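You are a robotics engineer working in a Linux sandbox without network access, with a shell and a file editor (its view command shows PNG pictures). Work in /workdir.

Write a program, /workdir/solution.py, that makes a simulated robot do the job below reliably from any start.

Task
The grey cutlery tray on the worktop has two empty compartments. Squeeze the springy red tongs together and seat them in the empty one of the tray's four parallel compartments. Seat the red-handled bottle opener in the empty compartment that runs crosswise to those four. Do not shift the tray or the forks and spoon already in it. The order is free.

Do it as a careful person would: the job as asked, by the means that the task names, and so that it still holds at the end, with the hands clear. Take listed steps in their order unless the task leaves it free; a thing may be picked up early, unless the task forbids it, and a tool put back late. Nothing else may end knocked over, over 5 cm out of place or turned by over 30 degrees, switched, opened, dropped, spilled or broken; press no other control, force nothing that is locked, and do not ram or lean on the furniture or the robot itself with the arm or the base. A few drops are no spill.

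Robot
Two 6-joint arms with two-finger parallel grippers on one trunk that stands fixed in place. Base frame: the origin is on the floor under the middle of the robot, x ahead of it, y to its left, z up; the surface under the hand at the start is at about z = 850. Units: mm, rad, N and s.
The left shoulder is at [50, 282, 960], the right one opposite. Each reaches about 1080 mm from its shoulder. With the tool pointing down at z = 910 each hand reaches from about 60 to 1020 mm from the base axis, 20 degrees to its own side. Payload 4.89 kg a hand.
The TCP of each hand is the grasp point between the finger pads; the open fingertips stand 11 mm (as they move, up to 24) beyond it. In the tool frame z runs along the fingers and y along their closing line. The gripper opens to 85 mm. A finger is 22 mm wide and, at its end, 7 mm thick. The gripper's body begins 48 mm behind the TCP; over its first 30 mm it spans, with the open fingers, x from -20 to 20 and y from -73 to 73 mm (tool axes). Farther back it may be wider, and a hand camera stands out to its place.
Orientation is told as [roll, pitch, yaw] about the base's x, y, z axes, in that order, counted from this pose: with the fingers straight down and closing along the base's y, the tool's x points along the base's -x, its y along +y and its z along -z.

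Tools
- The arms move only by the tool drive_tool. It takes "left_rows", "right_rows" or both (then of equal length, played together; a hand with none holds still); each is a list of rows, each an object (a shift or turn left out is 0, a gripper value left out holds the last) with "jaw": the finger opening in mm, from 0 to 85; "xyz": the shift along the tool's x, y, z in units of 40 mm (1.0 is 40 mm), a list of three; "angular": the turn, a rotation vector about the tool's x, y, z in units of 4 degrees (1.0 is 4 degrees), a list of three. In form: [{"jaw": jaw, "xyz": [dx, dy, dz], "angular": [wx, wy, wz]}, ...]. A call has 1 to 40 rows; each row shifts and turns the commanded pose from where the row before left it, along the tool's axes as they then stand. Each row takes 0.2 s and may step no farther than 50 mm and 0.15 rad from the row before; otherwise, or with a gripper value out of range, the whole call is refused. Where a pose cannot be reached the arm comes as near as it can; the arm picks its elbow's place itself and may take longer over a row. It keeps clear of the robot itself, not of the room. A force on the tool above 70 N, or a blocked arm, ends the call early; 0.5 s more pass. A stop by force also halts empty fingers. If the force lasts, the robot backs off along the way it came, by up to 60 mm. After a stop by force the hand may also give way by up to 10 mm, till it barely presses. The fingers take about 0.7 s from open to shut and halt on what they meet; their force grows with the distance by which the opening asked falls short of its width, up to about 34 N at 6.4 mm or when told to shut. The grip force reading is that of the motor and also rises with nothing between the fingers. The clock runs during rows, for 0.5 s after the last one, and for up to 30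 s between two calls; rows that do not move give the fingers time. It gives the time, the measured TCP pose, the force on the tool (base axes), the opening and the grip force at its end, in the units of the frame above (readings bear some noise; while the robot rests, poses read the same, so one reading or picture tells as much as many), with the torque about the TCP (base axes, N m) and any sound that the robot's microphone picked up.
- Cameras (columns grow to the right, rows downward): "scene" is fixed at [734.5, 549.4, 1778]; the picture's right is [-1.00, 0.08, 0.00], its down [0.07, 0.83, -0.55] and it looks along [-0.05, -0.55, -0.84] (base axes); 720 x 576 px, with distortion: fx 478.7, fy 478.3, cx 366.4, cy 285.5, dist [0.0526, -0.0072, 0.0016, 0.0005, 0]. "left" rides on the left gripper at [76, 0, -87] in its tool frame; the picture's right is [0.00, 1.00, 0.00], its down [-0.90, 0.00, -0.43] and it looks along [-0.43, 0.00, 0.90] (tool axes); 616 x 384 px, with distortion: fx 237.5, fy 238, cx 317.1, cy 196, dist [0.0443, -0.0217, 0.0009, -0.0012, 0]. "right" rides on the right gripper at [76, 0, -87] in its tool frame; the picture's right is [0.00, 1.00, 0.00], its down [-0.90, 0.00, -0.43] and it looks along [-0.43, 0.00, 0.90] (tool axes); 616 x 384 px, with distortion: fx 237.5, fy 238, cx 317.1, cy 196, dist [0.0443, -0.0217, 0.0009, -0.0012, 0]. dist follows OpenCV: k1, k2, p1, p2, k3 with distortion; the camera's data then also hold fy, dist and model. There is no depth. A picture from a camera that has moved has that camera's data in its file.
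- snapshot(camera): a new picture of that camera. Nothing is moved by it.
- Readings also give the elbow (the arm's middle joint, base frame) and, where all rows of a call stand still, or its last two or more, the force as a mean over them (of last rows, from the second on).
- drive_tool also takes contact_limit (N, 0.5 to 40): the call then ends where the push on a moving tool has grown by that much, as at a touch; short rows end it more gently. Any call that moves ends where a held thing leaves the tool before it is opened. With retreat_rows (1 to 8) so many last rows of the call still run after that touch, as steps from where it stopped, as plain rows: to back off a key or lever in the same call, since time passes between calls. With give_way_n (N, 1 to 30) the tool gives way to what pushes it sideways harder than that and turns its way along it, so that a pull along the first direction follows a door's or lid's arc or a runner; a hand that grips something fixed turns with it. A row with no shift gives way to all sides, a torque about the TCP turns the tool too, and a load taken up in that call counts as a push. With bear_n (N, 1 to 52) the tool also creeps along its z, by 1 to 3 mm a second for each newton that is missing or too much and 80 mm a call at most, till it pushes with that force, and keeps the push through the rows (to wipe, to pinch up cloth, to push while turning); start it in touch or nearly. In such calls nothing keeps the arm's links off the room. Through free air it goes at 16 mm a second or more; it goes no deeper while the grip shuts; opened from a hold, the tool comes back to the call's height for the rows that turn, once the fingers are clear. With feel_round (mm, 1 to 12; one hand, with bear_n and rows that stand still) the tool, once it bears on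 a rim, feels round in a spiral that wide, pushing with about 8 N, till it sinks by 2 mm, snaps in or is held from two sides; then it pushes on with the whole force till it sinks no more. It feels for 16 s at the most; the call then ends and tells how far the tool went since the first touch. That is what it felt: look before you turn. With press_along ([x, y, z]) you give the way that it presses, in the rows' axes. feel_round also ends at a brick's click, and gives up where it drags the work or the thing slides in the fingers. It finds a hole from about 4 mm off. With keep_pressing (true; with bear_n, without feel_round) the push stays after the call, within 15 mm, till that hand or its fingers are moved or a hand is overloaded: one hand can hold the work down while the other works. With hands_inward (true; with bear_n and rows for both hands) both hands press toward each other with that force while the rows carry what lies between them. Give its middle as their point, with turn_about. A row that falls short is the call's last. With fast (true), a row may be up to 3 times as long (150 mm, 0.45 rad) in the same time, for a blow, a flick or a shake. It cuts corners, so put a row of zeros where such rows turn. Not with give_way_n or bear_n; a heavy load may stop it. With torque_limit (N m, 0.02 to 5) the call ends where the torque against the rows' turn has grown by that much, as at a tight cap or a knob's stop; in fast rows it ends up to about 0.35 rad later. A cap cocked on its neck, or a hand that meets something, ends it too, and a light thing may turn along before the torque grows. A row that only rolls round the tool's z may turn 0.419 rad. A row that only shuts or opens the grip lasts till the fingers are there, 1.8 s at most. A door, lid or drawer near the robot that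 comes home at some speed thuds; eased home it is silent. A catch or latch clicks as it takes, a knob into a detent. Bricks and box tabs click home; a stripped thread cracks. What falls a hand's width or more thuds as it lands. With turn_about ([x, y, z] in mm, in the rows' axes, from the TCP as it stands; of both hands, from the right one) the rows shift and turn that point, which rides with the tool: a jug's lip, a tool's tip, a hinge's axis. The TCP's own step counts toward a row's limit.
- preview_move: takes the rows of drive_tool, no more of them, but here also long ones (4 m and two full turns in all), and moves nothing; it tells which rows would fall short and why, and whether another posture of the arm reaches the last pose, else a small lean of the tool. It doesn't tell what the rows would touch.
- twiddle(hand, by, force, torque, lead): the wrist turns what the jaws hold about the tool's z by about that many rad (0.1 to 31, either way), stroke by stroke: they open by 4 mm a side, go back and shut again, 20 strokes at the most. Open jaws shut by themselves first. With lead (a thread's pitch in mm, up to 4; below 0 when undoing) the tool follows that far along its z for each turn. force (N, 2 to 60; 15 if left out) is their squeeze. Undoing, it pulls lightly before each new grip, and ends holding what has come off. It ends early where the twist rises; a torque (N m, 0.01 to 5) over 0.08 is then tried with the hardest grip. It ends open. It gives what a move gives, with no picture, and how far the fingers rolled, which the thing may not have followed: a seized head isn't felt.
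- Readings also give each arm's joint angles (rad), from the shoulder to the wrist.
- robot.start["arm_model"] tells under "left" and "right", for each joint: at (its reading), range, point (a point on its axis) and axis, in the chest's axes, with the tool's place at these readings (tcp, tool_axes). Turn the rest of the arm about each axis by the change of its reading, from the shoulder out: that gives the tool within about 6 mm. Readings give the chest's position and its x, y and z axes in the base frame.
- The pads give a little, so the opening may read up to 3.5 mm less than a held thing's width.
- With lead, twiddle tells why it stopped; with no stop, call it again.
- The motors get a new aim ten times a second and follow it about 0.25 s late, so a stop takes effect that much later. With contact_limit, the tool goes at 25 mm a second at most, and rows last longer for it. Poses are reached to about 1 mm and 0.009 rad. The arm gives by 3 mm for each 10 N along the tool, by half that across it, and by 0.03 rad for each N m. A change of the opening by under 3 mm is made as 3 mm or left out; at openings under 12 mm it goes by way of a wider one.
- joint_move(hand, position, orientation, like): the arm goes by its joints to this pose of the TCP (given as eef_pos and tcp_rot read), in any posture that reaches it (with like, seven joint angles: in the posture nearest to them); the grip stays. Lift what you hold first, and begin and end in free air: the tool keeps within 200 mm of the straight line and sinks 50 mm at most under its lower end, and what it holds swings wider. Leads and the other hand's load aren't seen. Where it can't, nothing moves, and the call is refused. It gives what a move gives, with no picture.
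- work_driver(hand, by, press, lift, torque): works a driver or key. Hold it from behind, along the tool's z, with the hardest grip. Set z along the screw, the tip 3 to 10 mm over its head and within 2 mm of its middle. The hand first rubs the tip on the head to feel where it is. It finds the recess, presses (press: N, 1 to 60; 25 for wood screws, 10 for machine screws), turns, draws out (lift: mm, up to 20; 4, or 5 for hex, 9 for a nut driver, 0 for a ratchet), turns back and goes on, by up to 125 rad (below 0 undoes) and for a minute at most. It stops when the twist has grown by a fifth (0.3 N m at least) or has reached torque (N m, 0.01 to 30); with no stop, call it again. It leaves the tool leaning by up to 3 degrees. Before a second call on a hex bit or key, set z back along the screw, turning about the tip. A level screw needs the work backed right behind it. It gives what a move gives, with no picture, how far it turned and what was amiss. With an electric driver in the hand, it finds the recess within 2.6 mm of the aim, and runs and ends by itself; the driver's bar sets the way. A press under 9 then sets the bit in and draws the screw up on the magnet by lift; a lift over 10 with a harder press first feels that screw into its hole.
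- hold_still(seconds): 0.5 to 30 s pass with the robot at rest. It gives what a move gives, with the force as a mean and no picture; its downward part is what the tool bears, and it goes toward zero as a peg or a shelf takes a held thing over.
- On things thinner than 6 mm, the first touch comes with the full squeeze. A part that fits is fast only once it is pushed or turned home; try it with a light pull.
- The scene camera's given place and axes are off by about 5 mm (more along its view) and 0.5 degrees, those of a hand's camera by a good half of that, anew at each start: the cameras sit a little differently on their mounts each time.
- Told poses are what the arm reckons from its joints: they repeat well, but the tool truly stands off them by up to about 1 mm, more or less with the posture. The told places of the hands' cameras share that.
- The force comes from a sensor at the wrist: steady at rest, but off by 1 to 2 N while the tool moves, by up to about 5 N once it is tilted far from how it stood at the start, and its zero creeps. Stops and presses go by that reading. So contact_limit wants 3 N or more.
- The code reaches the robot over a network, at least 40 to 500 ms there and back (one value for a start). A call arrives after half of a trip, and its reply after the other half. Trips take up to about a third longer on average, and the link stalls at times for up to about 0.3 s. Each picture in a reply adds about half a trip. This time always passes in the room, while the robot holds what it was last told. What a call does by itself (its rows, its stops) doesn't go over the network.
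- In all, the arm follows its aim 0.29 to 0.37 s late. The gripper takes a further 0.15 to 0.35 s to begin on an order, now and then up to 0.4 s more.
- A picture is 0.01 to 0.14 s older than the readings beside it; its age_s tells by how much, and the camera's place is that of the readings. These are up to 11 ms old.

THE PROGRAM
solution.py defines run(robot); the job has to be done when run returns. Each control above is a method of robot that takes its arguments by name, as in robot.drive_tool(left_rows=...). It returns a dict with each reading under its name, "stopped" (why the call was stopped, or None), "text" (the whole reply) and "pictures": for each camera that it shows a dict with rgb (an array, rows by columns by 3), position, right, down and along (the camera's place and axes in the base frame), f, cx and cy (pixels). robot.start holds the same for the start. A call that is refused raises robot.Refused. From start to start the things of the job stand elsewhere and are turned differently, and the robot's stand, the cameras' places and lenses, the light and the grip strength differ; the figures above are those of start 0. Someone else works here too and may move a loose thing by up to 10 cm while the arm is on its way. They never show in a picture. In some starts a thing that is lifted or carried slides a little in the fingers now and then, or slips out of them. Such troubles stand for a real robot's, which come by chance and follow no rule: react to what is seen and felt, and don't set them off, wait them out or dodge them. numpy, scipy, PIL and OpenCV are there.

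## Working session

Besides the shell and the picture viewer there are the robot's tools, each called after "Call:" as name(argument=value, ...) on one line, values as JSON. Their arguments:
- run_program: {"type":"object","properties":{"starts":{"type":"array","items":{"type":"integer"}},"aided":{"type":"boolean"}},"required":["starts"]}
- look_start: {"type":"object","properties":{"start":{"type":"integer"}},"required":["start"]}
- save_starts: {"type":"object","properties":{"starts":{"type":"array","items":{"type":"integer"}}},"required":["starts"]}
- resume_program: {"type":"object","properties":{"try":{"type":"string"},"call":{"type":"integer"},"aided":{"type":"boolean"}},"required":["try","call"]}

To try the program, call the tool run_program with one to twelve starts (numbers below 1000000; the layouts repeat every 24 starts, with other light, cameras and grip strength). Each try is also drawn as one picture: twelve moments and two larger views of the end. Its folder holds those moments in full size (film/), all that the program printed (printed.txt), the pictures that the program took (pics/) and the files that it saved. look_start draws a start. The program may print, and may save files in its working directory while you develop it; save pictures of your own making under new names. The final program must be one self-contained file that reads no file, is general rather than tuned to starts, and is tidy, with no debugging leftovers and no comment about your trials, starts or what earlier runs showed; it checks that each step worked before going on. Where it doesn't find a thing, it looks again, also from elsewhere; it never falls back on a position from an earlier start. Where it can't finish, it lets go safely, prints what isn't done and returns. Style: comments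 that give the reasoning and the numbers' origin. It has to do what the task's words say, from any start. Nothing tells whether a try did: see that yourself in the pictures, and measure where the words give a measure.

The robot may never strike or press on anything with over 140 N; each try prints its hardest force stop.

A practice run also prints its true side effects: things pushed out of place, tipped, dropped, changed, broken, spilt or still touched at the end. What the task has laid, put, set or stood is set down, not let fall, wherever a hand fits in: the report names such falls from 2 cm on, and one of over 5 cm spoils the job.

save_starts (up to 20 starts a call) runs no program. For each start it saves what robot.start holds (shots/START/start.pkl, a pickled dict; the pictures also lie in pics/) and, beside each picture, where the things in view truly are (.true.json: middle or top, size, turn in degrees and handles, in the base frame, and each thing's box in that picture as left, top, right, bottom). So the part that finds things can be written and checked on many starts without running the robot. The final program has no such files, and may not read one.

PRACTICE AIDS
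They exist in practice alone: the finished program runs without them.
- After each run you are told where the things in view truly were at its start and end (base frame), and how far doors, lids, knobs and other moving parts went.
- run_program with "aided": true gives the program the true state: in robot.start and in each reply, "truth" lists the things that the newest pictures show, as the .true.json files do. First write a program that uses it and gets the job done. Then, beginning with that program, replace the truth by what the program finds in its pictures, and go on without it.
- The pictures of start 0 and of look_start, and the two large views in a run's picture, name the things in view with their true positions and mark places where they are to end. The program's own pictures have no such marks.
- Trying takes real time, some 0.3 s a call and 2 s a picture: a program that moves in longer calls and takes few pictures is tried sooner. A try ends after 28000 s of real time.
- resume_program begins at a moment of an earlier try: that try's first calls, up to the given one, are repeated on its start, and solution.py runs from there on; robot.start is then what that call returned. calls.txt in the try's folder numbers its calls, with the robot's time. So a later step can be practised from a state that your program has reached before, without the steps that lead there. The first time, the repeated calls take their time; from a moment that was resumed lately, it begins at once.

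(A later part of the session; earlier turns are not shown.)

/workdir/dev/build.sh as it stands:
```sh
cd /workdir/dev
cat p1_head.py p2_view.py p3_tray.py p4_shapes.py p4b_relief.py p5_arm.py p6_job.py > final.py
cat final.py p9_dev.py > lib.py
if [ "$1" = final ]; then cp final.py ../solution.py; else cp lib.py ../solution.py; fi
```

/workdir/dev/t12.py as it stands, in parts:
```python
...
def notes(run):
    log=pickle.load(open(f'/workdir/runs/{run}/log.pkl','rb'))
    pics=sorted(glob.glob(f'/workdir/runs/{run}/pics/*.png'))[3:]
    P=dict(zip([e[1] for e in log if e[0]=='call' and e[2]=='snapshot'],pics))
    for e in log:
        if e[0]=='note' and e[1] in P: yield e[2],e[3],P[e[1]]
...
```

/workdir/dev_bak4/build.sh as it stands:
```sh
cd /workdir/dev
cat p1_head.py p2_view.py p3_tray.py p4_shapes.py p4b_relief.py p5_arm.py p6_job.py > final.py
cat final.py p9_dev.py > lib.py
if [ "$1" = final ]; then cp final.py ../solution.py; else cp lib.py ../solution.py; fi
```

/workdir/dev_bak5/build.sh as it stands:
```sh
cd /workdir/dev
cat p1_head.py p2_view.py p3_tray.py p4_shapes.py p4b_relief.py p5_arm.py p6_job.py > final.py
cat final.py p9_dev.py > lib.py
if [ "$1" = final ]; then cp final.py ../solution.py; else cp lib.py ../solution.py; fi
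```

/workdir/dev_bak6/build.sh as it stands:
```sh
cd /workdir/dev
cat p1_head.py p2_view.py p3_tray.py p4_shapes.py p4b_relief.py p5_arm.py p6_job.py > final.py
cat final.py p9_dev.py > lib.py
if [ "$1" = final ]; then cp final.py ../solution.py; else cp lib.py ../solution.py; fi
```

```bash
cd /workdir; for f in runs/0[123]*/notes.txt; do awk -v f=${f:5:13} '/sight ton/{last=$0; if(p){print f, "  after:", substr($0,1,120); p=0}} /plan /{plan=$0} /stop None.*held t/ && last!="" && plan!~/ (-10|-25|-40|0).00 \[/{print f, "before:", substr(last,1,65); print f, "  slip:", substr($0,1,45); p=1}' $f; done; ls -d runs/*/notes.txt | wc -l; cut -c1-150 runs/036_start126/notes.txt | sed -n 1,34p
```

```text
017_start5/no before: 43 t109 sight ton [481.2 75.4 875.3][0.4 0.2 -6.8]s-0.038 0.98 T[
017_start5/no   slip: 70 t180 stop None [570.3 432.6 1020.2] stoppe
017_start5/no before: 43 t109 sight ton [481.2 75.4 875.3][0.4 0.2 -6.8]s-0.038 0.98 T[
017_start5/no   slip: 89 t224 stop None [474.7 329.4 1021.8] stoppe
98
8 t20 survey right [709.9 -70.6] -89.87 3 574.87 [-3.1 -0.5 -1.4] [0.117 0.071 0.008]
14 t35 sight ton [636.8 -283.6 865.0][0.0 0.0 -153.8] 1.00 
14 t35 tray 3 True [709.6 -70.6] -89.99 None
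14 t35 plan right 98.00 [92.7 0.0 17.3][180.0 -17.2 0.0] 54 lift 1020.00 room 31.99 [102.0 93.0 869.0][0.0 0.0 -90.0]s-0.033
17 t48 confirm [-0.6 -0.7] 0.13
19 t55 confirm [2.6 0.2] -0.05
20 t58 jaw 0 12.80 22.70 [0.0 -0.2 1.1]
22 t60 held 1.00 -0.50 0.99 
24 t64 held 0.50 -0.50 0.99 
26 t68 tray 1 True [709.4 -70.1] -89.87 None
27 t68 held 1.00 -0.50 0.99 
28 t71 stop None [709.6 -167.0 960.5] stopped in row 5 (right hand): the held  [0.100 0.300 0.000]
28 t71 TROUBLE lower_into_tray the right arm was stopped: stopped in row 5 (right hand): the held thi
36 t90 sight ton [779.6 -155.9 873.6][8.1 -11.1 -171.7]s-0.002 0.94 
36 t90 tray 3 True [709.6 -70.5] -89.84 None
36 t90 plan right 149.00 [154.8 2.8 18.5][-171.0 -17.0 177.4] 66 lift 1020.00 room 2.93 None
39 t101 confirm [0.5 -0.4] 0.10
41 t108 confirm [3.2 0.7] -0.07
42 t112 jaw 0 11.20 22.60 [-0.6 0.1 1.3]
44 t114 held 0.00 0.00 1.00 
47 t127 held 0.00 0.00 1.00 
49 t131 held 0.00 0.00 1.00 
51 t143 stop 5 [497.7 -352.8 888.8] stopped in row 7 (right hand): the force [-0.1 0.5 0.6]
52 t146 jaw 20 22.10 2.50 [-0.2 0.2 0.8]
54 t152 lay_down 
62 t170 sight ton [636.8 -285.7 865.0][0.0 0.0 -153.9] 0.99 
62 t170 tray 3 True [710.1 -70.4] -90.00 None
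62 t170 plan right 98.00 [92.7 0.0 17.3][180.0 -17.2 0.0] 54 lift 1020.00 room 33.66 [102.0 93.0 869.0][0.0 0.0 -90.0]s-0.033
65 t180 confirm [-0.5 -0.8] 0.11
67 t188 confirm [2.3 0.3] -0.00
68 t191 jaw 0 12.80 21.90 [0.4 0.6 -0.1]
70 t194 held 4.25 45.50 0.96 
70 t194 TROUBLE check_hold the tongs tipped in the fingers
71 t194 held 4.25 45.50 0.97 
```

```bash
cd /workdir/dev; sh build.sh; cat > brief.py <<'E'
"""usage: brief.py RUN  -> per try: troubles, tray drift as the program saw it, lowered dz"""
import glob,sys,re
for f in sorted(glob.glob(f'../runs/{sys.argv[1]}_*/notes.txt')):
    L=[l.split() for l in open(f)]
    print(f[8:-10],'dz',[w[4] for w in L if w[2]=='lowered'],'plans',[(w[3][0],w[4],w[w.index('lift')-1],w[w.index('room')+1]) for w in L if w[2]=='plan'],[' '.join(w[3:9]) for w in L if w[2]=='TROUBLE'])
E
```

```text
(no output)
```

Call:
run_program(starts=[136,137,138,139,140,141,142,143,144,145,146,147])

```text
start 136: the program ran to its end; ended at 233 s after 88 calls; force stops 0; side effects: none; picture: runs/038_start136/film.png
truly, at the start (base frame, mm): tongs middle [615.0, -236.0, 865.0], turned 0.0 degrees; cutlery tray top [677.0, -122.0, 854.0], turned -90.0 degrees; bottle opener middle [562.0, 213.0, 862.0], turned 161.0 degrees; cutlery tray top [848.0, -20.0, 854.0], turned -90.0 degrees; fork middle [665.0, 96.0, 865.0], turned 0.0 degrees; tumbler middle [715.0, -340.0, 896.0], turned -90.0 degrees; fork middle [687.0, 68.0, 865.0], turned 0.0 degrees; fork middle [659.0, 0.0, 865.0], turned 0.0 degrees; fork middle [695.0, 28.0, 865.0], turned 0.0 degrees; cereal bowl middle [760.0, 270.0, 884.0], turned -90.0 degrees; spoon middle [665.0, -53.0, 863.0], turned 2.0 degrees; cutlery tray middle [710.0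, -20.0, 875.0], turned -90.0 degrees; toaster cancel button middle [825.0, -340.0, 888.0], slid to -0.0 (shut 0.0, open 2.0); mug middle [725.0, -510.0, 897.0], turned -110.0 degrees; toaster browning dial middle [821.0, -400.0, 888.0], turned to 100.0 degrees (shut 0.0, open 250.0); sponge middle [730.0, 430.0, 866.0]
truly, at the end (base frame, mm): tongs middle [677.0, -110.0, 869.0], turned -1.0 degrees; cutlery tray top [678.0, -122.0, 854.0], turned -90.0 degrees; bottle opener middle [849.0, -21.0, 866.0], turned -89.0 degrees; cutlery tray top [849.0, -20.0, 854.0], turned -90.0 degrees; mug middle [725.0, -510.0, 897.0], turned -110.0 degrees; sponge middle [730.0, 430.0, 866.0]; tumbler middle [715.0, -340.0, 896.0], turned -90.0 degrees; slice of bread middle [709.0, 660.0, 863.0]; mug middle [730.0, -690.0, 897.0], turned -75.0 degrees; side plate middle [710.0, 660.0, 860.0], turned -90.0 degrees; cereal bowl middle [760.0, 270.0, 884.0], turned -90.0 degrees; toaster browning dial middle [821.0, -400.0, 888.0], turned to 100.0 degrees (shut 0.0, open 250.0); toaster cancel button middle [825.0, -340.0, 888.0], slid to -0.0 (shut 0.0, open 2.0)
truly, parts that move: toaster cancel button slides from 0 (shut) to 2 (open) mm: -0 at the start, -0 to -0 on the way, -0 at the end; toaster browning dial turns from 0 (shut) to 250 (open) degrees: 100 at the start, 100 to 100 on the way, 100 at the end; toaster lever slides from 0 (shut) to 76 (open) mm: -0 at the start, -0 to -0 on the way, -0 at the end; dial turns from 0 (shut) to 355 (open) degrees: 0 at the start, 0 to 0 on the way, 0 at the end
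tongs: seated
bottle opener: seated

start 137: the program ran to its end; ended at 225 s after 84 calls; force stops 0; side effects: none; picture: runs/038_start137/film.png
truly, at the start (base frame, mm): tongs middle [553.0, -311.0, 865.0], turned -58.0 degrees; cutlery tray top [727.0, -72.0, 854.0], turned -90.0 degrees; bottle opener middle [534.0, 376.0, 862.0], turned -62.0 degrees; cutlery tray top [898.0, 30.0, 854.0], turned -90.0 degrees; cereal bowl middle [810.0, 320.0, 884.0], turned -90.0 degrees; sponge middle [780.0, 480.0, 866.0]; fork middle [715.0, 146.0, 865.0], turned 0.0 degrees; fork middle [737.0, 118.0, 865.0], turned 0.0 degrees; fork middle [745.0, 78.0, 865.0], turned 0.0 degrees; dish brush middle [935.0, 340.0, 870.0], turned -87.0 degrees; fork middle [709.0, 50.0, 865.0], turned 0.0 degrees; tumbler middle [765.0, -290.0, 896.0], turned -90.0 degrees; cutlery tray middle [760.0, 30.0, 875.0], turned -90.0 degrees; sink plug middle [910.0, 530.0, 863.0], turned -90.0 degrees; top left drawer middle [692.0, 378.0, 689.0], slid to 0.0 (shut 0.0, open 400.0); spoon middle [715.0, -3.0, 863.0], turned 2.0 degrees
truly, at the end (base frame, mm): tongs middle [728.0, -61.0, 869.0], turned -1.0 degrees; cutlery tray top [728.0, -72.0, 854.0], turned -90.0 degrees; bottle opener middle [898.0, 74.0, 866.0], turned -88.0 degrees; cutlery tray top [899.0, 30.0, 854.0], turned -90.0 degrees; mug middle [775.0, -460.0, 897.0], turned -110.0 degrees; sponge middle [780.0, 480.0, 866.0]; mug middle [780.0, -640.0, 897.0], turned -75.0 degrees; tumbler middle [765.0, -290.0, 896.0], turned -90.0 degrees; cereal bowl middle [810.0, 320.0, 884.0], turned -90.0 degrees
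truly, parts that move: top left drawer slides from 0 (shut) to 400 (open) mm: 0 at the start, 0 to 0 on the way, 0 at the end; toaster cancel button slides from 0 (shut) to 2 (open) mm: -0 at the start, -0 to -0 on the way, -0 at the end; toaster browning dial turns from 0 (shut) to 250 (open) degrees: 100 at the start, 100 to 100 on the way, 100 at the end; top right drawer slides from 0 (shut) to 400 (open) mm: 0 at the start, 0 to 0 on the way, 0 at the end; toaster lever slides from 0 (shut) to 76 (open) mm: -0 at the start, -0 to -0 on the way, -0 at the end; spray bottle trigger turns from 0 (shut) to 20 (open) degrees: -0 at the start, -0 to -0 on the way, -0 at the end
Looking again: the bottle opener slipped out.
tongs: seated
bottle opener: seated

start 138: the program ran to its end; ended at 310 s after 107 calls; force stops 0; side effects: none; picture: runs/038_start138/film.png
truly, at the start (base frame, mm): tongs middle [461.0, -390.0, 865.0], turned 65.0 degrees; cutlery tray top [677.0, -172.0, 854.0], turned -90.0 degrees; bottle opener middle [538.0, 317.0, 862.0], turned 22.0 degrees; cutlery tray top [848.0, -70.0, 854.0], turned -90.0 degrees; fork middle [665.0, 46.0, 865.0], turned 0.0 degrees; fork middle [687.0, 18.0, 865.0], turned 0.0 degrees; cereal bowl middle [760.0, 220.0, 884.0], turned -90.0 degrees; fork middle [659.0, -50.0, 865.0], turned 0.0 degrees; fork middle [695.0, -22.0, 865.0], turned 0.0 degrees; cutlery tray middle [710.0, -70.0, 875.0], turned -90.0 degrees; spoon middle [665.0, -103.0, 863.0], turned 2.0 degrees; sponge middle [730.0, 380.0, 866.0]; tumbler middle [715.0, -390.0, 896.0], turned -90.0 degrees; dish brush middle [885.0, 240.0, 870.0], turned -87.0 degrees; top left drawer middle [642.0, 278.0,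 689.0], slid to 0.0 (shut 0.0, open 400.0)
truly, at the end (base frame, mm): tongs middle [679.0, -181.0, 869.0], turned 177.0 degrees; cutlery tray top [679.0, -172.0, 854.0], turned -90.0 degrees; bottle opener middle [852.0, -72.0, 866.0], turned -90.0 degrees; cutlery tray top [850.0, -70.0, 854.0], turned -90.0 degrees; tumbler middle [715.0, -390.0, 896.0], turned -90.0 degrees; mug middle [725.0, -560.0, 897.0], turned -110.0 degrees; sponge middle [730.0, 380.0, 866.0]; slice of bread middle [709.0, 610.0, 863.0]; side plate middle [710.0, 610.0, 860.0], turned -90.0 degrees; toaster browning dial middle [821.0, -450.0, 888.0], turned to 100.0 degrees (shut 0.0, open 250.0); toaster cancel button middle [825.0, -390.0, 888.0], slid to -0.0 (shut 0.0, open 2.0); mug middle [730.0, -740.0, 897.0], turned -75.0 degrees; cereal bowl middle [760.0, 220.0, 884.0], turned -90.0 degrees
truly, parts that move: top left drawer slides from 0 (shut) to 400 (open) mm: 0 at the start, 0 to 0 on the way, 0 at the end; toaster browning dial turns from 0 (shut) to 250 (open) degrees: 100 at the start, 100 to 100 on the way, 100 at the end; toaster cancel button slides from 0 (shut) to 2 (open) mm: -0 at the start, -0 to -0 on the way, -0 at the end; toaster lever slides from 0 (shut) to 76 (open) mm: -0 at the start, -0 to -0 on the way, -0 at the end; kettle switch turns from 0 (shut) to 14 (open) degrees: 0 at the start, 0 to 0 on the way, 0 at the end; dial turns from 0 (shut) to 355 (open) degrees: 0 at the start, 0 to 0 on the way, 0 at the end
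Looking again: something was in the way to the tongs.
tongs: seated
bottle opener: seated

start 139: the program ran to its end; ended at 240 s after 87 calls; force stops 0; side effects: none; picture: runs/038_start139/film.png
truly, at the start (base frame, mm): tongs middle [588.0, -366.0, 865.0], turned 67.0 degrees; cutlery tray top [791.0, 102.0, 854.0], turned 99.0 degrees; bottle opener middle [511.0, 294.0, 862.0], turned -62.0 degrees; cutlery tray top [639.0, -27.0, 854.0], turned 99.0 degrees; tumbler middle [765.0, -290.0, 896.0], turned -90.0 degrees; cereal bowl middle [810.0, 320.0, 884.0], turned -90.0 degrees; sponge middle [780.0, 480.0, 866.0]; mug middle [775.0, -460.0, 897.0], turned -110.0 degrees; fork middle [812.0, -87.0, 865.0], turned -171.0 degrees; fork middle [798.0, -49.0, 865.0], turned -171.0 degrees; fork middle [839.0, -111.0, 865.0], turned -171.0 degrees; toaster cancel button middle [875.0, -290.0, 888.0], slid to -0.0 (shut 0.0, open 2.0); toaster browning dial middle [871.0, -350.0, 888.0], turned to 100.0 degrees (shut 0.0, open 250.0); cutlery tray middle [775.0, -4.0, 875.0], turned 99.0 degrees; spoon middle [814.0, 36.0, 863.0], turned -169.0 degrees; dish brush middle [935.0, 340.0, 870.0], turned -87.0 degrees
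truly, at the end (base frame, mm): tongs middle [790.0, 112.0, 869.0], turned 6.0 degrees; cutlery tray top [791.0, 102.0, 854.0], turned 99.0 degrees; bottle opener middle [640.0, -29.0, 866.0], turned -81.0 degrees; cutlery tray top [639.0, -27.0, 854.0], turned 99.0 degrees; mug middle [775.0, -460.0, 897.0], turned -110.0 degrees; sponge middle [780.0, 480.0, 866.0]; mug middle [780.0, -640.0, 897.0], turned -75.0 degrees; tumbler middle [765.0, -290.0, 896.0], turned -90.0 degrees; cereal bowl middle [810.0, 320.0, 884.0], turned -90.0 degrees; slice of bread middle [759.0, 710.0, 863.0]
truly, parts that move: toaster cancel button slides from 0 (shut) to 2 (open) mm: -0 at the start, -0 to -0 on the way, -0 at the end; toaster browning dial turns from 0 (shut) to 250 (open) degrees: 100 at the start, 100 to 100 on the way, 100 at the end; toaster lever slides from 0 (shut) to 76 (open) mm: -0 at the start, -0 to -0 on the way, -0 at the end; kettle switch turns from 0 (shut) to 14 (open) degrees: 0 at the start, 0 to 0 on the way, 0 at the end; top left drawer slides from 0 (shut) to 400 (open) mm: 0 at the start, 0 to 0 on the way, 0 at the end
tongs: seated
bottle opener: seated

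start 140: the program ran to its end; ended at 239 s after 87 calls; force stops 0; side effects: none; picture: runs/038_start140/film.png
truly, at the start (base frame, mm): tongs middle [513.0, -477.0, 865.0], turned 93.0 degrees; cutlery tray top [570.0, -137.0, 854.0], turned -87.0 degrees; bottle opener middle [625.0, 295.0, 862.0], turned -98.0 degrees; cutlery tray top [736.0, -27.0, 854.0], turned -87.0 degrees; fork middle [548.0, 81.0, 865.0], turned 3.0 degrees; fork middle [571.0, 54.0, 865.0], turned 3.0 degrees; fork middle [581.0, 14.0, 865.0], turned 3.0 degrees; fork middle [546.0, -15.0, 865.0], turned 3.0 degrees; cutlery tray middle [598.0, -33.0, 875.0], turned -87.0 degrees; tumbler middle [715.0, -390.0, 896.0], turned -90.0 degrees; cereal bowl middle [760.0, 220.0, 884.0], turned -90.0 degrees; spoon middle [555.0, -68.0, 863.0], turned 5.0 degrees; toaster cancel button middle [825.0, -390.0, 888.0], slid to -0.0 (shut 0.0, open 2.0); mug middle [725.0, -560.0, 897.0], turned -110.0 degrees; toaster browning dial middle [821.0, -450.0, 888.0], turned to 100.0 degrees (shut 0.0, open 250.0); sponge middle [730.0, 380.0, 866.0]
truly, at the end (base frame, mm): tongs middle [570.0, -146.0, 869.0], turned 179.0 degrees; cutlery tray top [570.0, -136.0, 854.0], turned -87.0 degrees; bottle opener middle [735.0, -25.0, 866.0], turned -87.0 degrees; cutlery tray top [736.0, -27.0, 854.0], turned -87.0 degrees; tumbler middle [715.0, -390.0, 896.0], turned -90.0 degrees; mug middle [725.0, -560.0, 897.0], turned -110.0 degrees; sponge middle [730.0, 380.0, 866.0]; slice of bread middle [709.0, 610.0, 863.0]; side plate middle [710.0, 610.0, 860.0], turned -90.0 degrees; toaster browning dial middle [821.0, -450.0, 888.0], turned to 100.0 degrees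 (shut 0.0, open 250.0); toaster cancel button middle [825.0, -390.0, 888.0], slid to -0.0 (shut 0.0, open 2.0); mug middle [730.0, -740.0, 897.0], turned -75.0 degrees; cereal bowl middle [760.0, 220.0, 884.0], turned -90.0 degrees
truly, parts that move: toaster cancel button slides from 0 (shut) to 2 (open) mm: -0 at the start, -0 to -0 on the way, -0 at the end; toaster browning dial turns from 0 (shut) to 250 (open) degrees: 100 at the start, 100 to 100 on the way, 100 at the end; toaster lever slides from 0 (shut) to 76 (open) mm: -0 at the start, -0 to -0 on the way, -0 at the end; kettle switch turns from 0 (shut) to 14 (open) degrees: 0 at the start, 0 to 0 on the way, 0 at the end
tongs: seated
bottle opener: seated

start 141: the program ran to its end; ended at 261 s after 105 calls; force stops 0; side effects: none; picture: runs/038_start141/film.png
truly, at the start (base frame, mm): tongs middle [516.0, -285.0, 865.0], turned 119.0 degrees; cutlery tray top [587.0, 149.0, 854.0], turned 87.0 degrees; bottle opener middle [416.0, 445.0, 862.0], turned 101.0 degrees; cutlery tray top [411.0, 56.0, 854.0], turned 87.0 degrees; fork middle [588.0, -69.0, 865.0], turned 177.0 degrees; fork middle [568.0, -40.0, 865.0], turned 177.0 degrees; cereal bowl middle [710.0, 320.0, 884.0], turned -90.0 degrees; fork middle [562.0, 0.0, 865.0], turned 177.0 degrees; fork middle [599.0, 27.0, 865.0], turned 177.0 degrees; sponge middle [680.0, 480.0, 866.0]; cutlery tray middle [549.0, 49.0, 875.0], turned 87.0 degrees; spoon middle [596.0, 80.0, 863.0], turned 179.0 degrees; tumbler middle [665.0, -290.0, 896.0], turned -90.0 degrees; dish brush middle [835.0, 340.0, 870.0], turned -87.0 degrees; sink plug middle [810.0, 530.0, 863.0], turned -90.0 degrees; toaster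 browning dial middle [772.0, -350.0, 888.0], turned to 100.0 degrees (shut 0.0, open 250.0)
truly, at the end (base frame, mm): tongs middle [588.0, 138.0, 869.0], turned 176.0 degrees; cutlery tray top [586.0, 149.0, 854.0], turned 87.0 degrees; bottle opener middle [410.0, 59.0, 866.0], turned 87.0 degrees; cutlery tray top [410.0, 56.0, 854.0], turned 87.0 degrees; mug middle [675.0, -460.0, 897.0], turned -110.0 degrees; sponge middle [680.0, 480.0, 866.0]; mug middle [680.0, -640.0, 897.0], turned -75.0 degrees; tumbler middle [665.0, -290.0, 896.0], turned -90.0 degrees; cereal bowl middle [710.0, 320.0, 884.0], turned -90.0 degrees; toaster browning dial middle [772.0, -350.0, 888.0], turned to 100.0 degrees (shut 0.0, open 250.0); slice of bread middle [659.0, 710.0, 863.0]; side plate middle [660.0, 710.0, 860.0], turned -90.0 degrees; toaster cancel button middle [775.0, -290.0, 888.0], slid to -0.0 (shut 0.0, open 2.0); sink plug middle [810.0, 530.0, 863.0], turned -90.0 degrees
truly, parts that move: toaster browning dial turns from 0 (shut) to 250 (open) degrees: 100 at the start, 100 to 100 on the way, 100 at the end; toaster lever slides from 0 (shut) to 76 (open) mm: -0 at the start, -0 to -0 on the way, -0 at the end; toaster cancel button slides from 0 (shut) to 2 (open) mm: -0 at the start, -0 to -0 on the way, -0 at the end; kettle switch turns from 0 (shut) to 14 (open) degrees: 0 at the start, 0 to 0 on the way, 0 at the end
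Looking again: the tongs no longer lay where seen.
tongs: seated
bottle opener: seated

start 142: the program ran to its end; ended at 315 s after 105 calls; force stops 0; side effects: none; picture: runs/038_start142/film.png
truly, at the start (base frame, mm): tongs middle [606.0, -523.0, 865.0], turned -94.0 degrees; cutlery tray top [685.0, -28.0, 854.0], turned 54.0 degrees; bottle opener middle [598.0, 273.0, 862.0], turned -95.0 degrees; cutlery tray top [487.0, -12.0, 854.0], turned 54.0 degrees; fork middle [568.0, -213.0, 865.0], turned 144.0 degrees; tumbler middle [715.0, -390.0, 896.0], turned -90.0 degrees; fork middle [566.0, -177.0, 865.0], turned 144.0 degrees; fork middle [629.0, -138.0, 865.0], turned 144.0 degrees; fork middle [583.0, -140.0, 865.0], turned 144.0 degrees; cutlery tray middle [599.0, -92.0, 875.0], turned 54.0 degrees; spoon middle [655.0, -91.0, 863.0], turned 146.0 degrees; toaster cancel button middle [825.0, -390.0, 888.0], slid to -0.0 (shut 0.0, open 2.0); toaster browning dial middle [821.0, -450.0, 888.0], turned to 100.0 degrees (shut 0.0, open 250.0); cereal bowl middle [760.0, 220.0, 884.0], turned -90.0 degrees; mug middle [725.0, -560.0, 897.0], turned -110.0 degrees; toaster lever middle [931.0, -420.0, 976.0], slid to -0.0 (shut 0.0, open 76.0)
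truly, at the end (base frame, mm): tongs middle [689.0, -20.0, 869.0], turned -39.0 degrees; cutlery tray top [684.0, -28.0, 854.0], turned 55.0 degrees; bottle opener middle [484.0, -13.0, 866.0], turned -125.0 degrees; cutlery tray top [485.0, -12.0, 854.0], turned 55.0 degrees; tumbler middle [715.0, -390.0, 896.0], turned -90.0 degrees; mug middle [725.0, -560.0, 897.0], turned -110.0 degrees; sponge middle [730.0, 380.0, 866.0]; slice of bread middle [709.0, 610.0, 863.0]; side plate middle [710.0, 610.0, 860.0], turned -90.0 degrees; fork middle [567.0, -213.0, 865.0], turned 145.0 degrees; fork middle [566.0, -177.0, 865.0], turned 145.0 degrees; toaster browning dial middle [821.0, -450.0, 888.0], turned to 100.0 degrees (shut 0.0, open 250.0); toaster cancel button middle [825.0, -390.0, 888.0], slid to -0.0 (shut 0.0, open 2.0); mug middle [730.0, -740.0, 897.0], turned -75.0 degrees; fork middle [582.0, -140.0, 865.0], turned 145.0 degrees; cereal bowl middle [760.0, 220.0, 884.0], turned -90.0 degrees
truly, parts that move: toaster cancel button slides from 0 (shut) to 2 (open) mm: -0 at the start, -0 to -0 on the way, -0 at the end; toaster browning dial turns from 0 (shut) to 250 (open) degrees: 100 at the start, 100 to 100 on the way, 100 at the end; toaster lever slides from 0 (shut) to 76 (open) mm: -0 at the start, -0 to -0 on the way, -0 at the end; kettle switch turns from 0 (shut) to 14 (open) degrees: 0 at the start, 0 to 0 on the way, 0 at the end
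Looking again: something was in the way to the tongs.
tongs: seated
bottle opener: seated

start 143: the program ran to its end; ended at 244 s after 85 calls; force stops 0; side effects: none; picture: runs/038_start143/film.png
truly, at the start (base frame, mm): tongs middle [486.0, -426.0, 865.0], turned 96.0 degrees; cutlery tray top [561.0, 132.0, 854.0], turned 85.0 degrees; bottle opener middle [406.0, 399.0, 862.0], turned 66.0 degrees; cereal bowl middle [710.0, 320.0, 884.0], turned -90.0 degrees; tumbler middle [665.0, -290.0, 896.0], turned -90.0 degrees; sponge middle [680.0, 480.0, 866.0]; fork middle [553.0, -86.0, 865.0], turned 175.0 degrees; dish brush middle [835.0, 340.0, 870.0], turned -87.0 degrees; toaster cancel button middle [775.0, -290.0, 888.0], slid to -0.0 (shut 0.0, open 2.0); fork middle [534.0, -56.0, 865.0], turned 175.0 degrees; toaster browning dial middle [771.0, -350.0, 888.0], turned to 100.0 degrees (shut 0.0, open 250.0); mug middle [675.0, -460.0, 897.0], turned -110.0 degrees; fork middle [530.0, -15.0, 865.0], turned 175.0 degrees; toaster lever middle [881.0, -320.0, 976.0], slid to -0.0 (shut 0.0, open 76.0); fork middle [568.0, 9.0, 865.0], turned 175.0 degrees; sink plug middle [810.0, 530.0, 863.0], turned -90.0 degrees
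truly, at the end (base frame, mm): tongs middle [561.0, 121.0, 869.0], turned 174.0 degrees; cutlery tray top [560.0, 132.0, 854.0], turned 85.0 degrees; bottle opener middle [378.0, 36.0, 866.0], turned 85.0 degrees; cutlery tray top [381.0, 46.0, 854.0], turned 85.0 degrees; mug middle [675.0, -460.0, 897.0], turned -110.0 degrees; sponge middle [680.0, 480.0, 866.0]; mug middle [680.0, -640.0, 897.0], turned -75.0 degrees; tumbler middle [665.0, -290.0, 896.0], turned -90.0 degrees; cereal bowl middle [710.0, 320.0, 884.0], turned -90.0 degrees; toaster browning dial middle [771.0, -350.0, 888.0], turned to 100.0 degrees (shut 0.0, open 250.0); slice of bread middle [659.0, 710.0, 863.0]; side plate middle [660.0, 710.0, 860.0], turned -90.0 degrees; sink plug middle [810.0, 530.0, 863.0], turned -90.0 degrees; toaster lever middle [881.0, -320.0, 976.0], slid to -0.0 (shut 0.0, open 76.0)
truly, parts that move: toaster cancel button slides from 0 (shut) to 2 (open) mm: -0 at the start, -0 to -0 on the way, -0 at the end; toaster browning dial turns from 0 (shut) to 250 (open) degrees: 100 at the start, 100 to 100 on the way, 100 at the end; toaster lever slides from 0 (shut) to 76 (open) mm: -0 at the start, -0 to -0 on the way, -0 at the end; kettle switch turns from 0 (shut) to 14 (open) degrees: 0 at the start, 0 to 0 on the way, 0 at the end
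tongs: seated
bottle opener: seated

start 144: the program ran to its end; ended at 223 s after 86 calls; force stops 0; side effects: none; picture: runs/038_start144/film.png
truly, at the start (base frame, mm): tongs middle [622.0, -396.0, 865.0], turned 111.0 degrees; cutlery tray top [825.0, 62.0, 854.0], turned 79.0 degrees; bottle opener middle [625.0, 356.0, 862.0], turned -98.0 degrees; cutlery tray top [638.0, -6.0, 854.0], turned 79.0 degrees; tumbler middle [765.0, -340.0, 896.0], turned -90.0 degrees; cereal bowl middle [810.0, 270.0, 884.0], turned -90.0 degrees; sponge middle [780.0, 430.0, 866.0]; fork middle [795.0, -155.0, 865.0], turned 169.0 degrees; fork middle [779.0, -123.0, 865.0], turned 169.0 degrees; fork middle [779.0, -82.0, 865.0], turned 169.0 degrees; toaster cancel button middle [875.0, -340.0, 888.0], slid to -0.0 (shut 0.0, open 2.0); mug middle [775.0, -510.0, 897.0], turned -110.0 degrees; toaster browning dial middle [871.0, -400.0, 888.0], turned to 100.0 degrees (shut 0.0, open 250.0); fork middle [819.0, -62.0, 865.0], turned 169.0 degrees; cutlery tray middle [773.0, -32.0, 875.0], turned 79.0 degrees; dish brush middle [935.0, 290.0, 870.0], turned -87.0 degrees
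truly, at the end (base frame, mm): tongs middle [827.0, 72.0, 869.0], turned -15.0 degrees; cutlery tray top [825.0, 62.0, 854.0], turned 79.0 degrees; bottle opener middle [637.0, -5.0, 866.0], turned -101.0 degrees; cutlery tray top [638.0, -6.0, 854.0], turned 79.0 degrees; mug middle [775.0, -510.0, 897.0], turned -110.0 degrees; tumbler middle [765.0, -340.0, 896.0], turned -90.0 degrees; sponge middle [780.0, 430.0, 866.0]; slice of bread middle [759.0, 660.0, 863.0]; mug middle [780.0, -690.0, 897.0], turned -75.0 degrees; side plate middle [760.0, 660.0, 860.0], turned -90.0 degrees
truly, parts that move: toaster cancel button slides from 0 (shut) to 2 (open) mm: -0 at the start, -0 to -0 on the way, -0 at the end; toaster browning dial turns from 0 (shut) to 250 (open) degrees: 100 at the start, 100 to 100 on the way, 100 at the end; toaster lever slides from 0 (shut) to 76 (open) mm: -0 at the start, -0 to -0 on the way, -0 at the end; kettle lid turns from 0 (shut) to 82 (open) degrees: -0 at the start, -0 to -0 on the way, -0 at the end; kettle switch turns from 0 (shut) to 14 (open) degrees: 0 at the start, 0 to 0 on the way, 0 at the end
tongs: seated
bottle opener: seated

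start 145: the program ran to its end; ended at 220 s after 87 calls; force stops 0; side effects: none; picture: runs/038_start145/film.png
truly, at the start (base frame, mm): tongs middle [698.0, -251.0, 865.0], turned 0.0 degrees; cutlery tray top [649.0, 65.0, 854.0], turned 87.0 degrees; bottle opener middle [547.0, 262.0, 862.0], turned -102.0 degrees; cutlery tray top [472.0, -27.0, 854.0], turned 87.0 degrees; fork middle [628.0, -124.0, 865.0], turned 177.0 degrees; fork middle [648.0, -154.0, 865.0], turned 177.0 degrees; fork middle [622.0, -84.0, 865.0], turned 177.0 degrees; cutlery tray middle [610.0, -35.0, 875.0], turned 87.0 degrees; fork middle [660.0, -58.0, 865.0], turned 177.0 degrees; spoon middle [657.0, -5.0, 863.0], turned 179.0 degrees; cereal bowl middle [760.0, 220.0, 884.0], turned -90.0 degrees; sponge middle [730.0, 380.0, 866.0]; tumbler middle [715.0, -390.0, 896.0], turned -90.0 degrees; dish brush middle [885.0, 240.0, 870.0], turned -87.0 degrees; sink plug middle [860.0, 430.0, 863.0], turned -90.0 degrees
truly, at the end (base frame, mm): tongs middle [650.0, 74.0, 869.0], turned -7.0 degrees; cutlery tray top [649.0, 65.0, 854.0], turned 87.0 degrees; bottle opener middle [473.0, -29.0, 866.0], turned -93.0 degrees; cutlery tray top [472.0, -27.0, 854.0], turned 87.0 degrees; tumbler middle [715.0, -390.0, 896.0], turned -90.0 degrees; mug middle [725.0, -560.0, 897.0], turned -110.0 degrees; sponge middle [730.0, 380.0, 866.0]; slice of bread middle [709.0, 610.0, 863.0]; side plate middle [710.0, 610.0, 860.0], turned -90.0 degrees; toaster browning dial middle [821.0, -450.0, 888.0], turned to 100.0 degrees (shut 0.0, open 250.0); toaster cancel button middle [825.0, -390.0, 888.0], slid to -0.0 (shut 0.0, open 2.0); mug middle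 [730.0, -740.0, 897.0], turned -75.0 degrees; fork middle [648.0, -154.0, 865.0], turned 177.0 degrees; cereal bowl middle [760.0, 220.0, 884.0], turned -90.0 degrees
truly, parts that move: toaster lever slides from 0 (shut) to 76 (open) mm: -0 at the start, -0 to -0 on the way, -0 at the end; toaster cancel button slides from 0 (shut) to 2 (open) mm: -0 at the start, -0 to -0 on the way, -0 at the end; toaster browning dial turns from 0 (shut) to 250 (open) degrees: 100 at the start, 100 to 100 on the way, 100 at the end
tongs: seated
bottle opener: seated

start 146: the program ran to its end; ended at 307 s after 106 calls; force stops 0; side effects: none; picture: runs/038_start146/film.png
truly, at the start (base frame, mm): tongs middle [453.0, -273.0, 865.0], turned -146.0 degrees; cutlery tray top [627.0, -122.0, 854.0], turned -90.0 degrees; bottle opener middle [520.0, 408.0, 862.0], turned 14.0 degrees; cutlery tray top [798.0, -20.0, 854.0], turned -90.0 degrees; fork middle [615.0, 96.0, 865.0], turned 0.0 degrees; cereal bowl middle [710.0, 270.0, 884.0], turned -90.0 degrees; spoon middle [615.0, -53.0, 863.0], turned 2.0 degrees; tumbler middle [665.0, -340.0, 896.0], turned -90.0 degrees; fork middle [637.0, 68.0, 865.0], turned 0.0 degrees; cutlery tray middle [660.0, -20.0, 875.0], turned -90.0 degrees; fork middle [609.0, 0.0, 865.0], turned 0.0 degrees; fork middle [645.0, 28.0, 865.0], turned 0.0 degrees; toaster cancel button middle [775.0, -340.0, 888.0], slid to -0.0 (shut 0.0, open 2.0); sponge middle [680.0, 430.0, 866.0]; dish brush middle [835.0, 290.0, 870.0], turned -87.0 degrees; toaster browning dial middle [772.0, -400.0, 888.0], turned to 100.0 degrees (shut 0.0, open 250.0)
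truly, at the end (base frame, mm): tongs middle [629.0, -131.0, 869.0], turned 177.0 degrees; cutlery tray top [628.0, -121.0, 854.0], turned -90.0 degrees; bottle opener middle [800.0, -14.0, 866.0], turned -90.0 degrees; cutlery tray top [799.0, -19.0, 854.0], turned -90.0 degrees; mug middle [675.0, -510.0, 897.0], turned -110.0 degrees; sponge middle [680.0, 430.0, 866.0]; tumbler middle [665.0, -340.0, 896.0], turned -90.0 degrees; slice of bread middle [659.0, 660.0, 863.0]; mug middle [680.0, -690.0, 897.0], turned -75.0 degrees; side plate middle [660.0, 660.0, 860.0], turned -90.0 degrees; toaster browning dial middle [772.0, -400.0, 888.0], turned to 100.0 degrees (shut 0.0, open 250.0); cereal bowl middle [710.0, 270.0, 884.0], turned -90.0 degrees; toaster cancel button middle [775.0, -340.0, 888.0], slid to -0.0 (shut 0.0, open 2.0); sink plug middle [810.0, 480.0, 863.0], turned -90.0 degrees; toaster lever middle [881.0, -370.0, 976.0], slid to -0.0 (shut 0.0, open 76.0)
truly, parts that move: toaster cancel button slides from 0 (shut) to 2 (open) mm: -0 at the start, -0 to -0 on the way, -0 at the end; toaster browning dial turns from 0 (shut) to 250 (open) degrees: 100 at the start, 100 to 100 on the way, 100 at the end; toaster lever slides from 0 (shut) to 76 (open) mm: -0 at the start, -0 to -0 on the way, -0 at the end; dial turns from 0 (shut) to 355 (open) degrees: 0 at the start, 0 to 0 on the way, 0 at the end; spray bottle trigger turns from 0 (shut) to 20 (open) degrees: -0 at the start, -0 to -0 on the way, -0 at the end
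Looking again: the tongs no longer lay where seen.
tongs: seated
bottle opener: seated

start 147: the program ran to its end; ended at 318 s after 108 calls; force stops 0; side effects: none; picture: runs/038_start147/film.png
truly, at the start (base frame, mm): tongs middle [525.0, -363.0, 865.0], turned -16.0 degrees; cutlery tray top [613.0, 112.0, 854.0], turned 99.0 degrees; bottle opener middle [456.0, 419.0, 862.0], turned -71.0 degrees; cutlery tray top [460.0, -15.0, 854.0], turned 99.0 degrees; fork middle [632.0, -78.0, 865.0], turned -171.0 degrees; fork middle [658.0, -102.0, 865.0], turned -171.0 degrees; fork middle [618.0, -39.0, 865.0], turned -171.0 degrees; cutlery tray middle [596.0, 6.0, 875.0], turned 99.0 degrees; fork middle [649.0, -6.0, 865.0], turned -171.0 degrees; sponge middle [730.0, 430.0, 866.0]; cereal bowl middle [760.0, 270.0, 884.0], turned -90.0 degrees; spoon middle [635.0, 45.0, 863.0], turned -169.0 degrees; tumbler middle [715.0, -340.0, 896.0], turned -90.0 degrees; toaster cancel button middle [825.0, -340.0, 888.0], slid to -0.0 (shut 0.0, open 2.0)
truly, at the end (base frame, mm): tongs middle [616.0, 100.0, 869.0], turned -173.0 degrees; cutlery tray top [613.0, 111.0, 854.0], turned 99.0 degrees; bottle opener middle [457.0, -3.0, 866.0], turned -81.0 degrees; cutlery tray top [459.0, -16.0, 854.0], turned 99.0 degrees; mug middle [725.0, -510.0, 897.0], turned -110.0 degrees; tumbler middle [715.0, -340.0, 896.0], turned -90.0 degrees; sponge middle [730.0, 430.0, 866.0]; slice of bread middle [709.0, 660.0, 863.0]; side plate middle [710.0, 660.0, 860.0], turned -90.0 degrees; toaster browning dial middle [821.0, -400.0, 888.0], turned to 100.0 degrees (shut 0.0, open 250.0); cereal bowl middle [760.0, 270.0, 884.0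], turned -90.0 degrees; toaster cancel button middle [825.0, -340.0, 888.0], slid to -0.0 (shut 0.0, open 2.0)
truly, parts that move: toaster cancel button slides from 0 (shut) to 2 (open) mm: -0 at the start, -0 to -0 on the way, -0 at the end; toaster browning dial turns from 0 (shut) to 250 (open) degrees: 100 at the start, 100 to 100 on the way, 100 at the end; top right drawer slides from 0 (shut) to 400 (open) mm: 0 at the start, 0 to 0 on the way, 0 at the end; toaster lever slides from 0 (shut) to 76 (open) mm: -0 at the start, -0 to -0 on the way, -0 at the end; top left drawer slides from 0 (shut) to 400 (open) mm: 0 at the start, 0 to 0 on the way, 0 at the end
Looking again: the tongs no longer lay where seen.
tongs: seated
bottle opener: seated
```

```bash
cd /workdir/dev; tail -16 ../runs/038_start137/notes.txt | cut -c1-160; for s in 138 142; do echo; sed -n 2,10p ../runs/038_start$s/notes.txt | cut -c1-150; done; python3 brief.py 038 | cut -c1-200
```

```text
50 t130 survey left [761.9 29.4] -89.64 3 626.94 [-2.9 -1.9 2.9] [-0.096 0.080 0.010]
56 t144 sight bot [535.2 375.8 861.5][0.0 0.0 -61.6] 0.98 
56 t144 tray 3 True [764.5 29.2] -89.71 None
56 t144 plan left -10.00 [-14.8 0.0 15.6][180.0 -17.2 0.0] 37 lift 917.00 room 169.76 [-25.0 138.0 865.5][0.0 0.0 0.0]
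59 t161 confirm [-0.050 0.441] 0.32
61 t168 confirm [-1.4 -0.4] 0.04
62 t170 jaw 0 19.90 39.90 [-0.4 0.3 1.4]
66 t179 tray 1 True [762.4 29.1] -89.62 None
68 t185 stop 9 [897.8 70.1 955.1] stopped in row 18 (left hand): the held  [0.1 -0.6 1.2]
69 t188 TROUBLE check_hold the bottle opener slipped out
77 t203 sight bot [901.0 74.1 861.5][0.0 0.0 -89.1] 0.99 
77 t203 tray 3 True [762.2 29.3] -89.63 None
77 t203 seated [-44.0 139.1 861.5][0.0 0.0 0.6]
83 t217 sight ton [602.3 -74.2 875.2][1.3 0.6 0.4]s-0.022 0.98 
83 t217 tray 3 True [761.8 29.5] -89.64 None
83 t217 seated [102.7 -160.1 875.2][1.3 0.6 90.0]s-0.022

14 t37 sight ton [420.5 -511.0 865.0][0.0 0.0 64.9] 0.99 
14 t37 tray 3 True [709.7 -69.7] -90.08 None
14 t37 plan right 98.00 [92.7 0.0 17.3][180.0 -17.2 0.0] 54 lift 1020.00 room 177.57 [102.0 93.0 869.0][0.0 0.0 -90.0]s-0.033
17 t47 confirm [-0.393 0.140] -0.03
18 t54 stop 5 [458.3 -430.2 892.9] stopped in row 26 (right hand): the forc [-0.4 0.2 0.7]
19 t57 TROUBLE pick something was in the way to the tongs
27 t73 sight ton [530.7 -597.4 865.0][0.0 0.0 95.0] 0.99 
33 t88 sight ton [530.0 -597.0 865.0][0.0 0.0 94.9] 0.99 
33 t88 tray 3 True [709.2 -71.1] -90.06 None

14 t39 sight ton [598.9 -396.3 865.0][0.0 0.0 -93.9] 0.98 
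14 t39 tray 3 True [596.4 -92.3] 54.57 None
14 t39 plan right 98.00 [92.7 0.0 17.3][180.0 -17.2 0.0] 54 lift 1020.00 room 28.31 [102.0 93.0 869.0][0.0 0.0 -90.0]s-0.033
17 t51 confirm [0.2 -0.6] 0.01
18 t58 stop 5 [593.1 -486.3 889.2] stopped in row 27 (right hand): the forc [0.5 0.0 1.8]
19 t62 TROUBLE pick something was in the way to the tongs
27 t79 sight ton [566.8 -448.0 865.0][0.0 0.0 -96.9] 0.99 
33 t94 sight ton [566.8 -447.7 865.0][0.0 0.0 -96.9] 0.98 
33 t94 tray 3 True [596.1 -92.5] 54.57 None
038_start136 dz ['1.01', '0.23'] plans [('r', '98.00', '54', '25.14'), ('l', '-10.00', '37', '18.22')] []
038_start137 dz ['2.71'] plans [('r', '98.00', '54', '16.38'), ('l', '-10.00', '37', '169.76')] ['check_hold the bottle opener slipped out']
038_start138 dz ['0.11', '2.78'] plans [('r', '98.00', '54', '177.57'), ('r', '98.00', '54', '74.13'), ('l', '-10.00', '37', '110.97')] ['pick something was in the way']
038_start139 dz ['0.61', '1.75'] plans [('r', '98.00', '54', '46.02'), ('l', '-10.00', '37', '164.80')] []
038_start140 dz ['1.31', '1.25'] plans [('r', '98.00', '54', '91.22'), ('l', '-10.00', '37', '22.98')] []
038_start141 dz ['2.41', '-0.95'] plans [('r', '98.00', '54', '18.61'), ('r', '98.00', '54', '81.04'), ('l', '-10.00', '37', '168.15')] ['confirm the tongs no longer lay']
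038_start142 dz ['0.31', '0.45'] plans [('r', '98.00', '54', '28.31'), ('r', '98.00', '54', '65.01'), ('l', '-10.00', '37', '44.29')] ['pick something was in the way']
038_start143 dz ['2.91', '-0.15'] plans [('r', '98.00', '54', '68.42'), ('l', '-10.00', '37', '132.64')] []
038_start144 dz ['0.11', '0.35'] plans [('r', '98.00', '54', '29.34'), ('l', '-10.00', '37', '60.94')] []
038_start145 dz ['1.31', '2.15'] plans [('r', '98.00', '54', '25.05'), ('l', '-10.00', '37', '84.60')] []
038_start146 dz ['0.81', '0.05'] plans [('r', '98.00', '54', '21.85'), ('r', '98.00', '54', '49.04'), ('l', '-10.00', '37', '74.60')] ['confirm the tongs no longer lay']
038_start147 dz ['5.51', '-0.37'] plans [('r', '98.00', '54', '25.18'), ('r', '98.00', '54', '155.60'), ('l', '-10.00', '37', '10.66')] ['confirm the tongs no longer lay']
```

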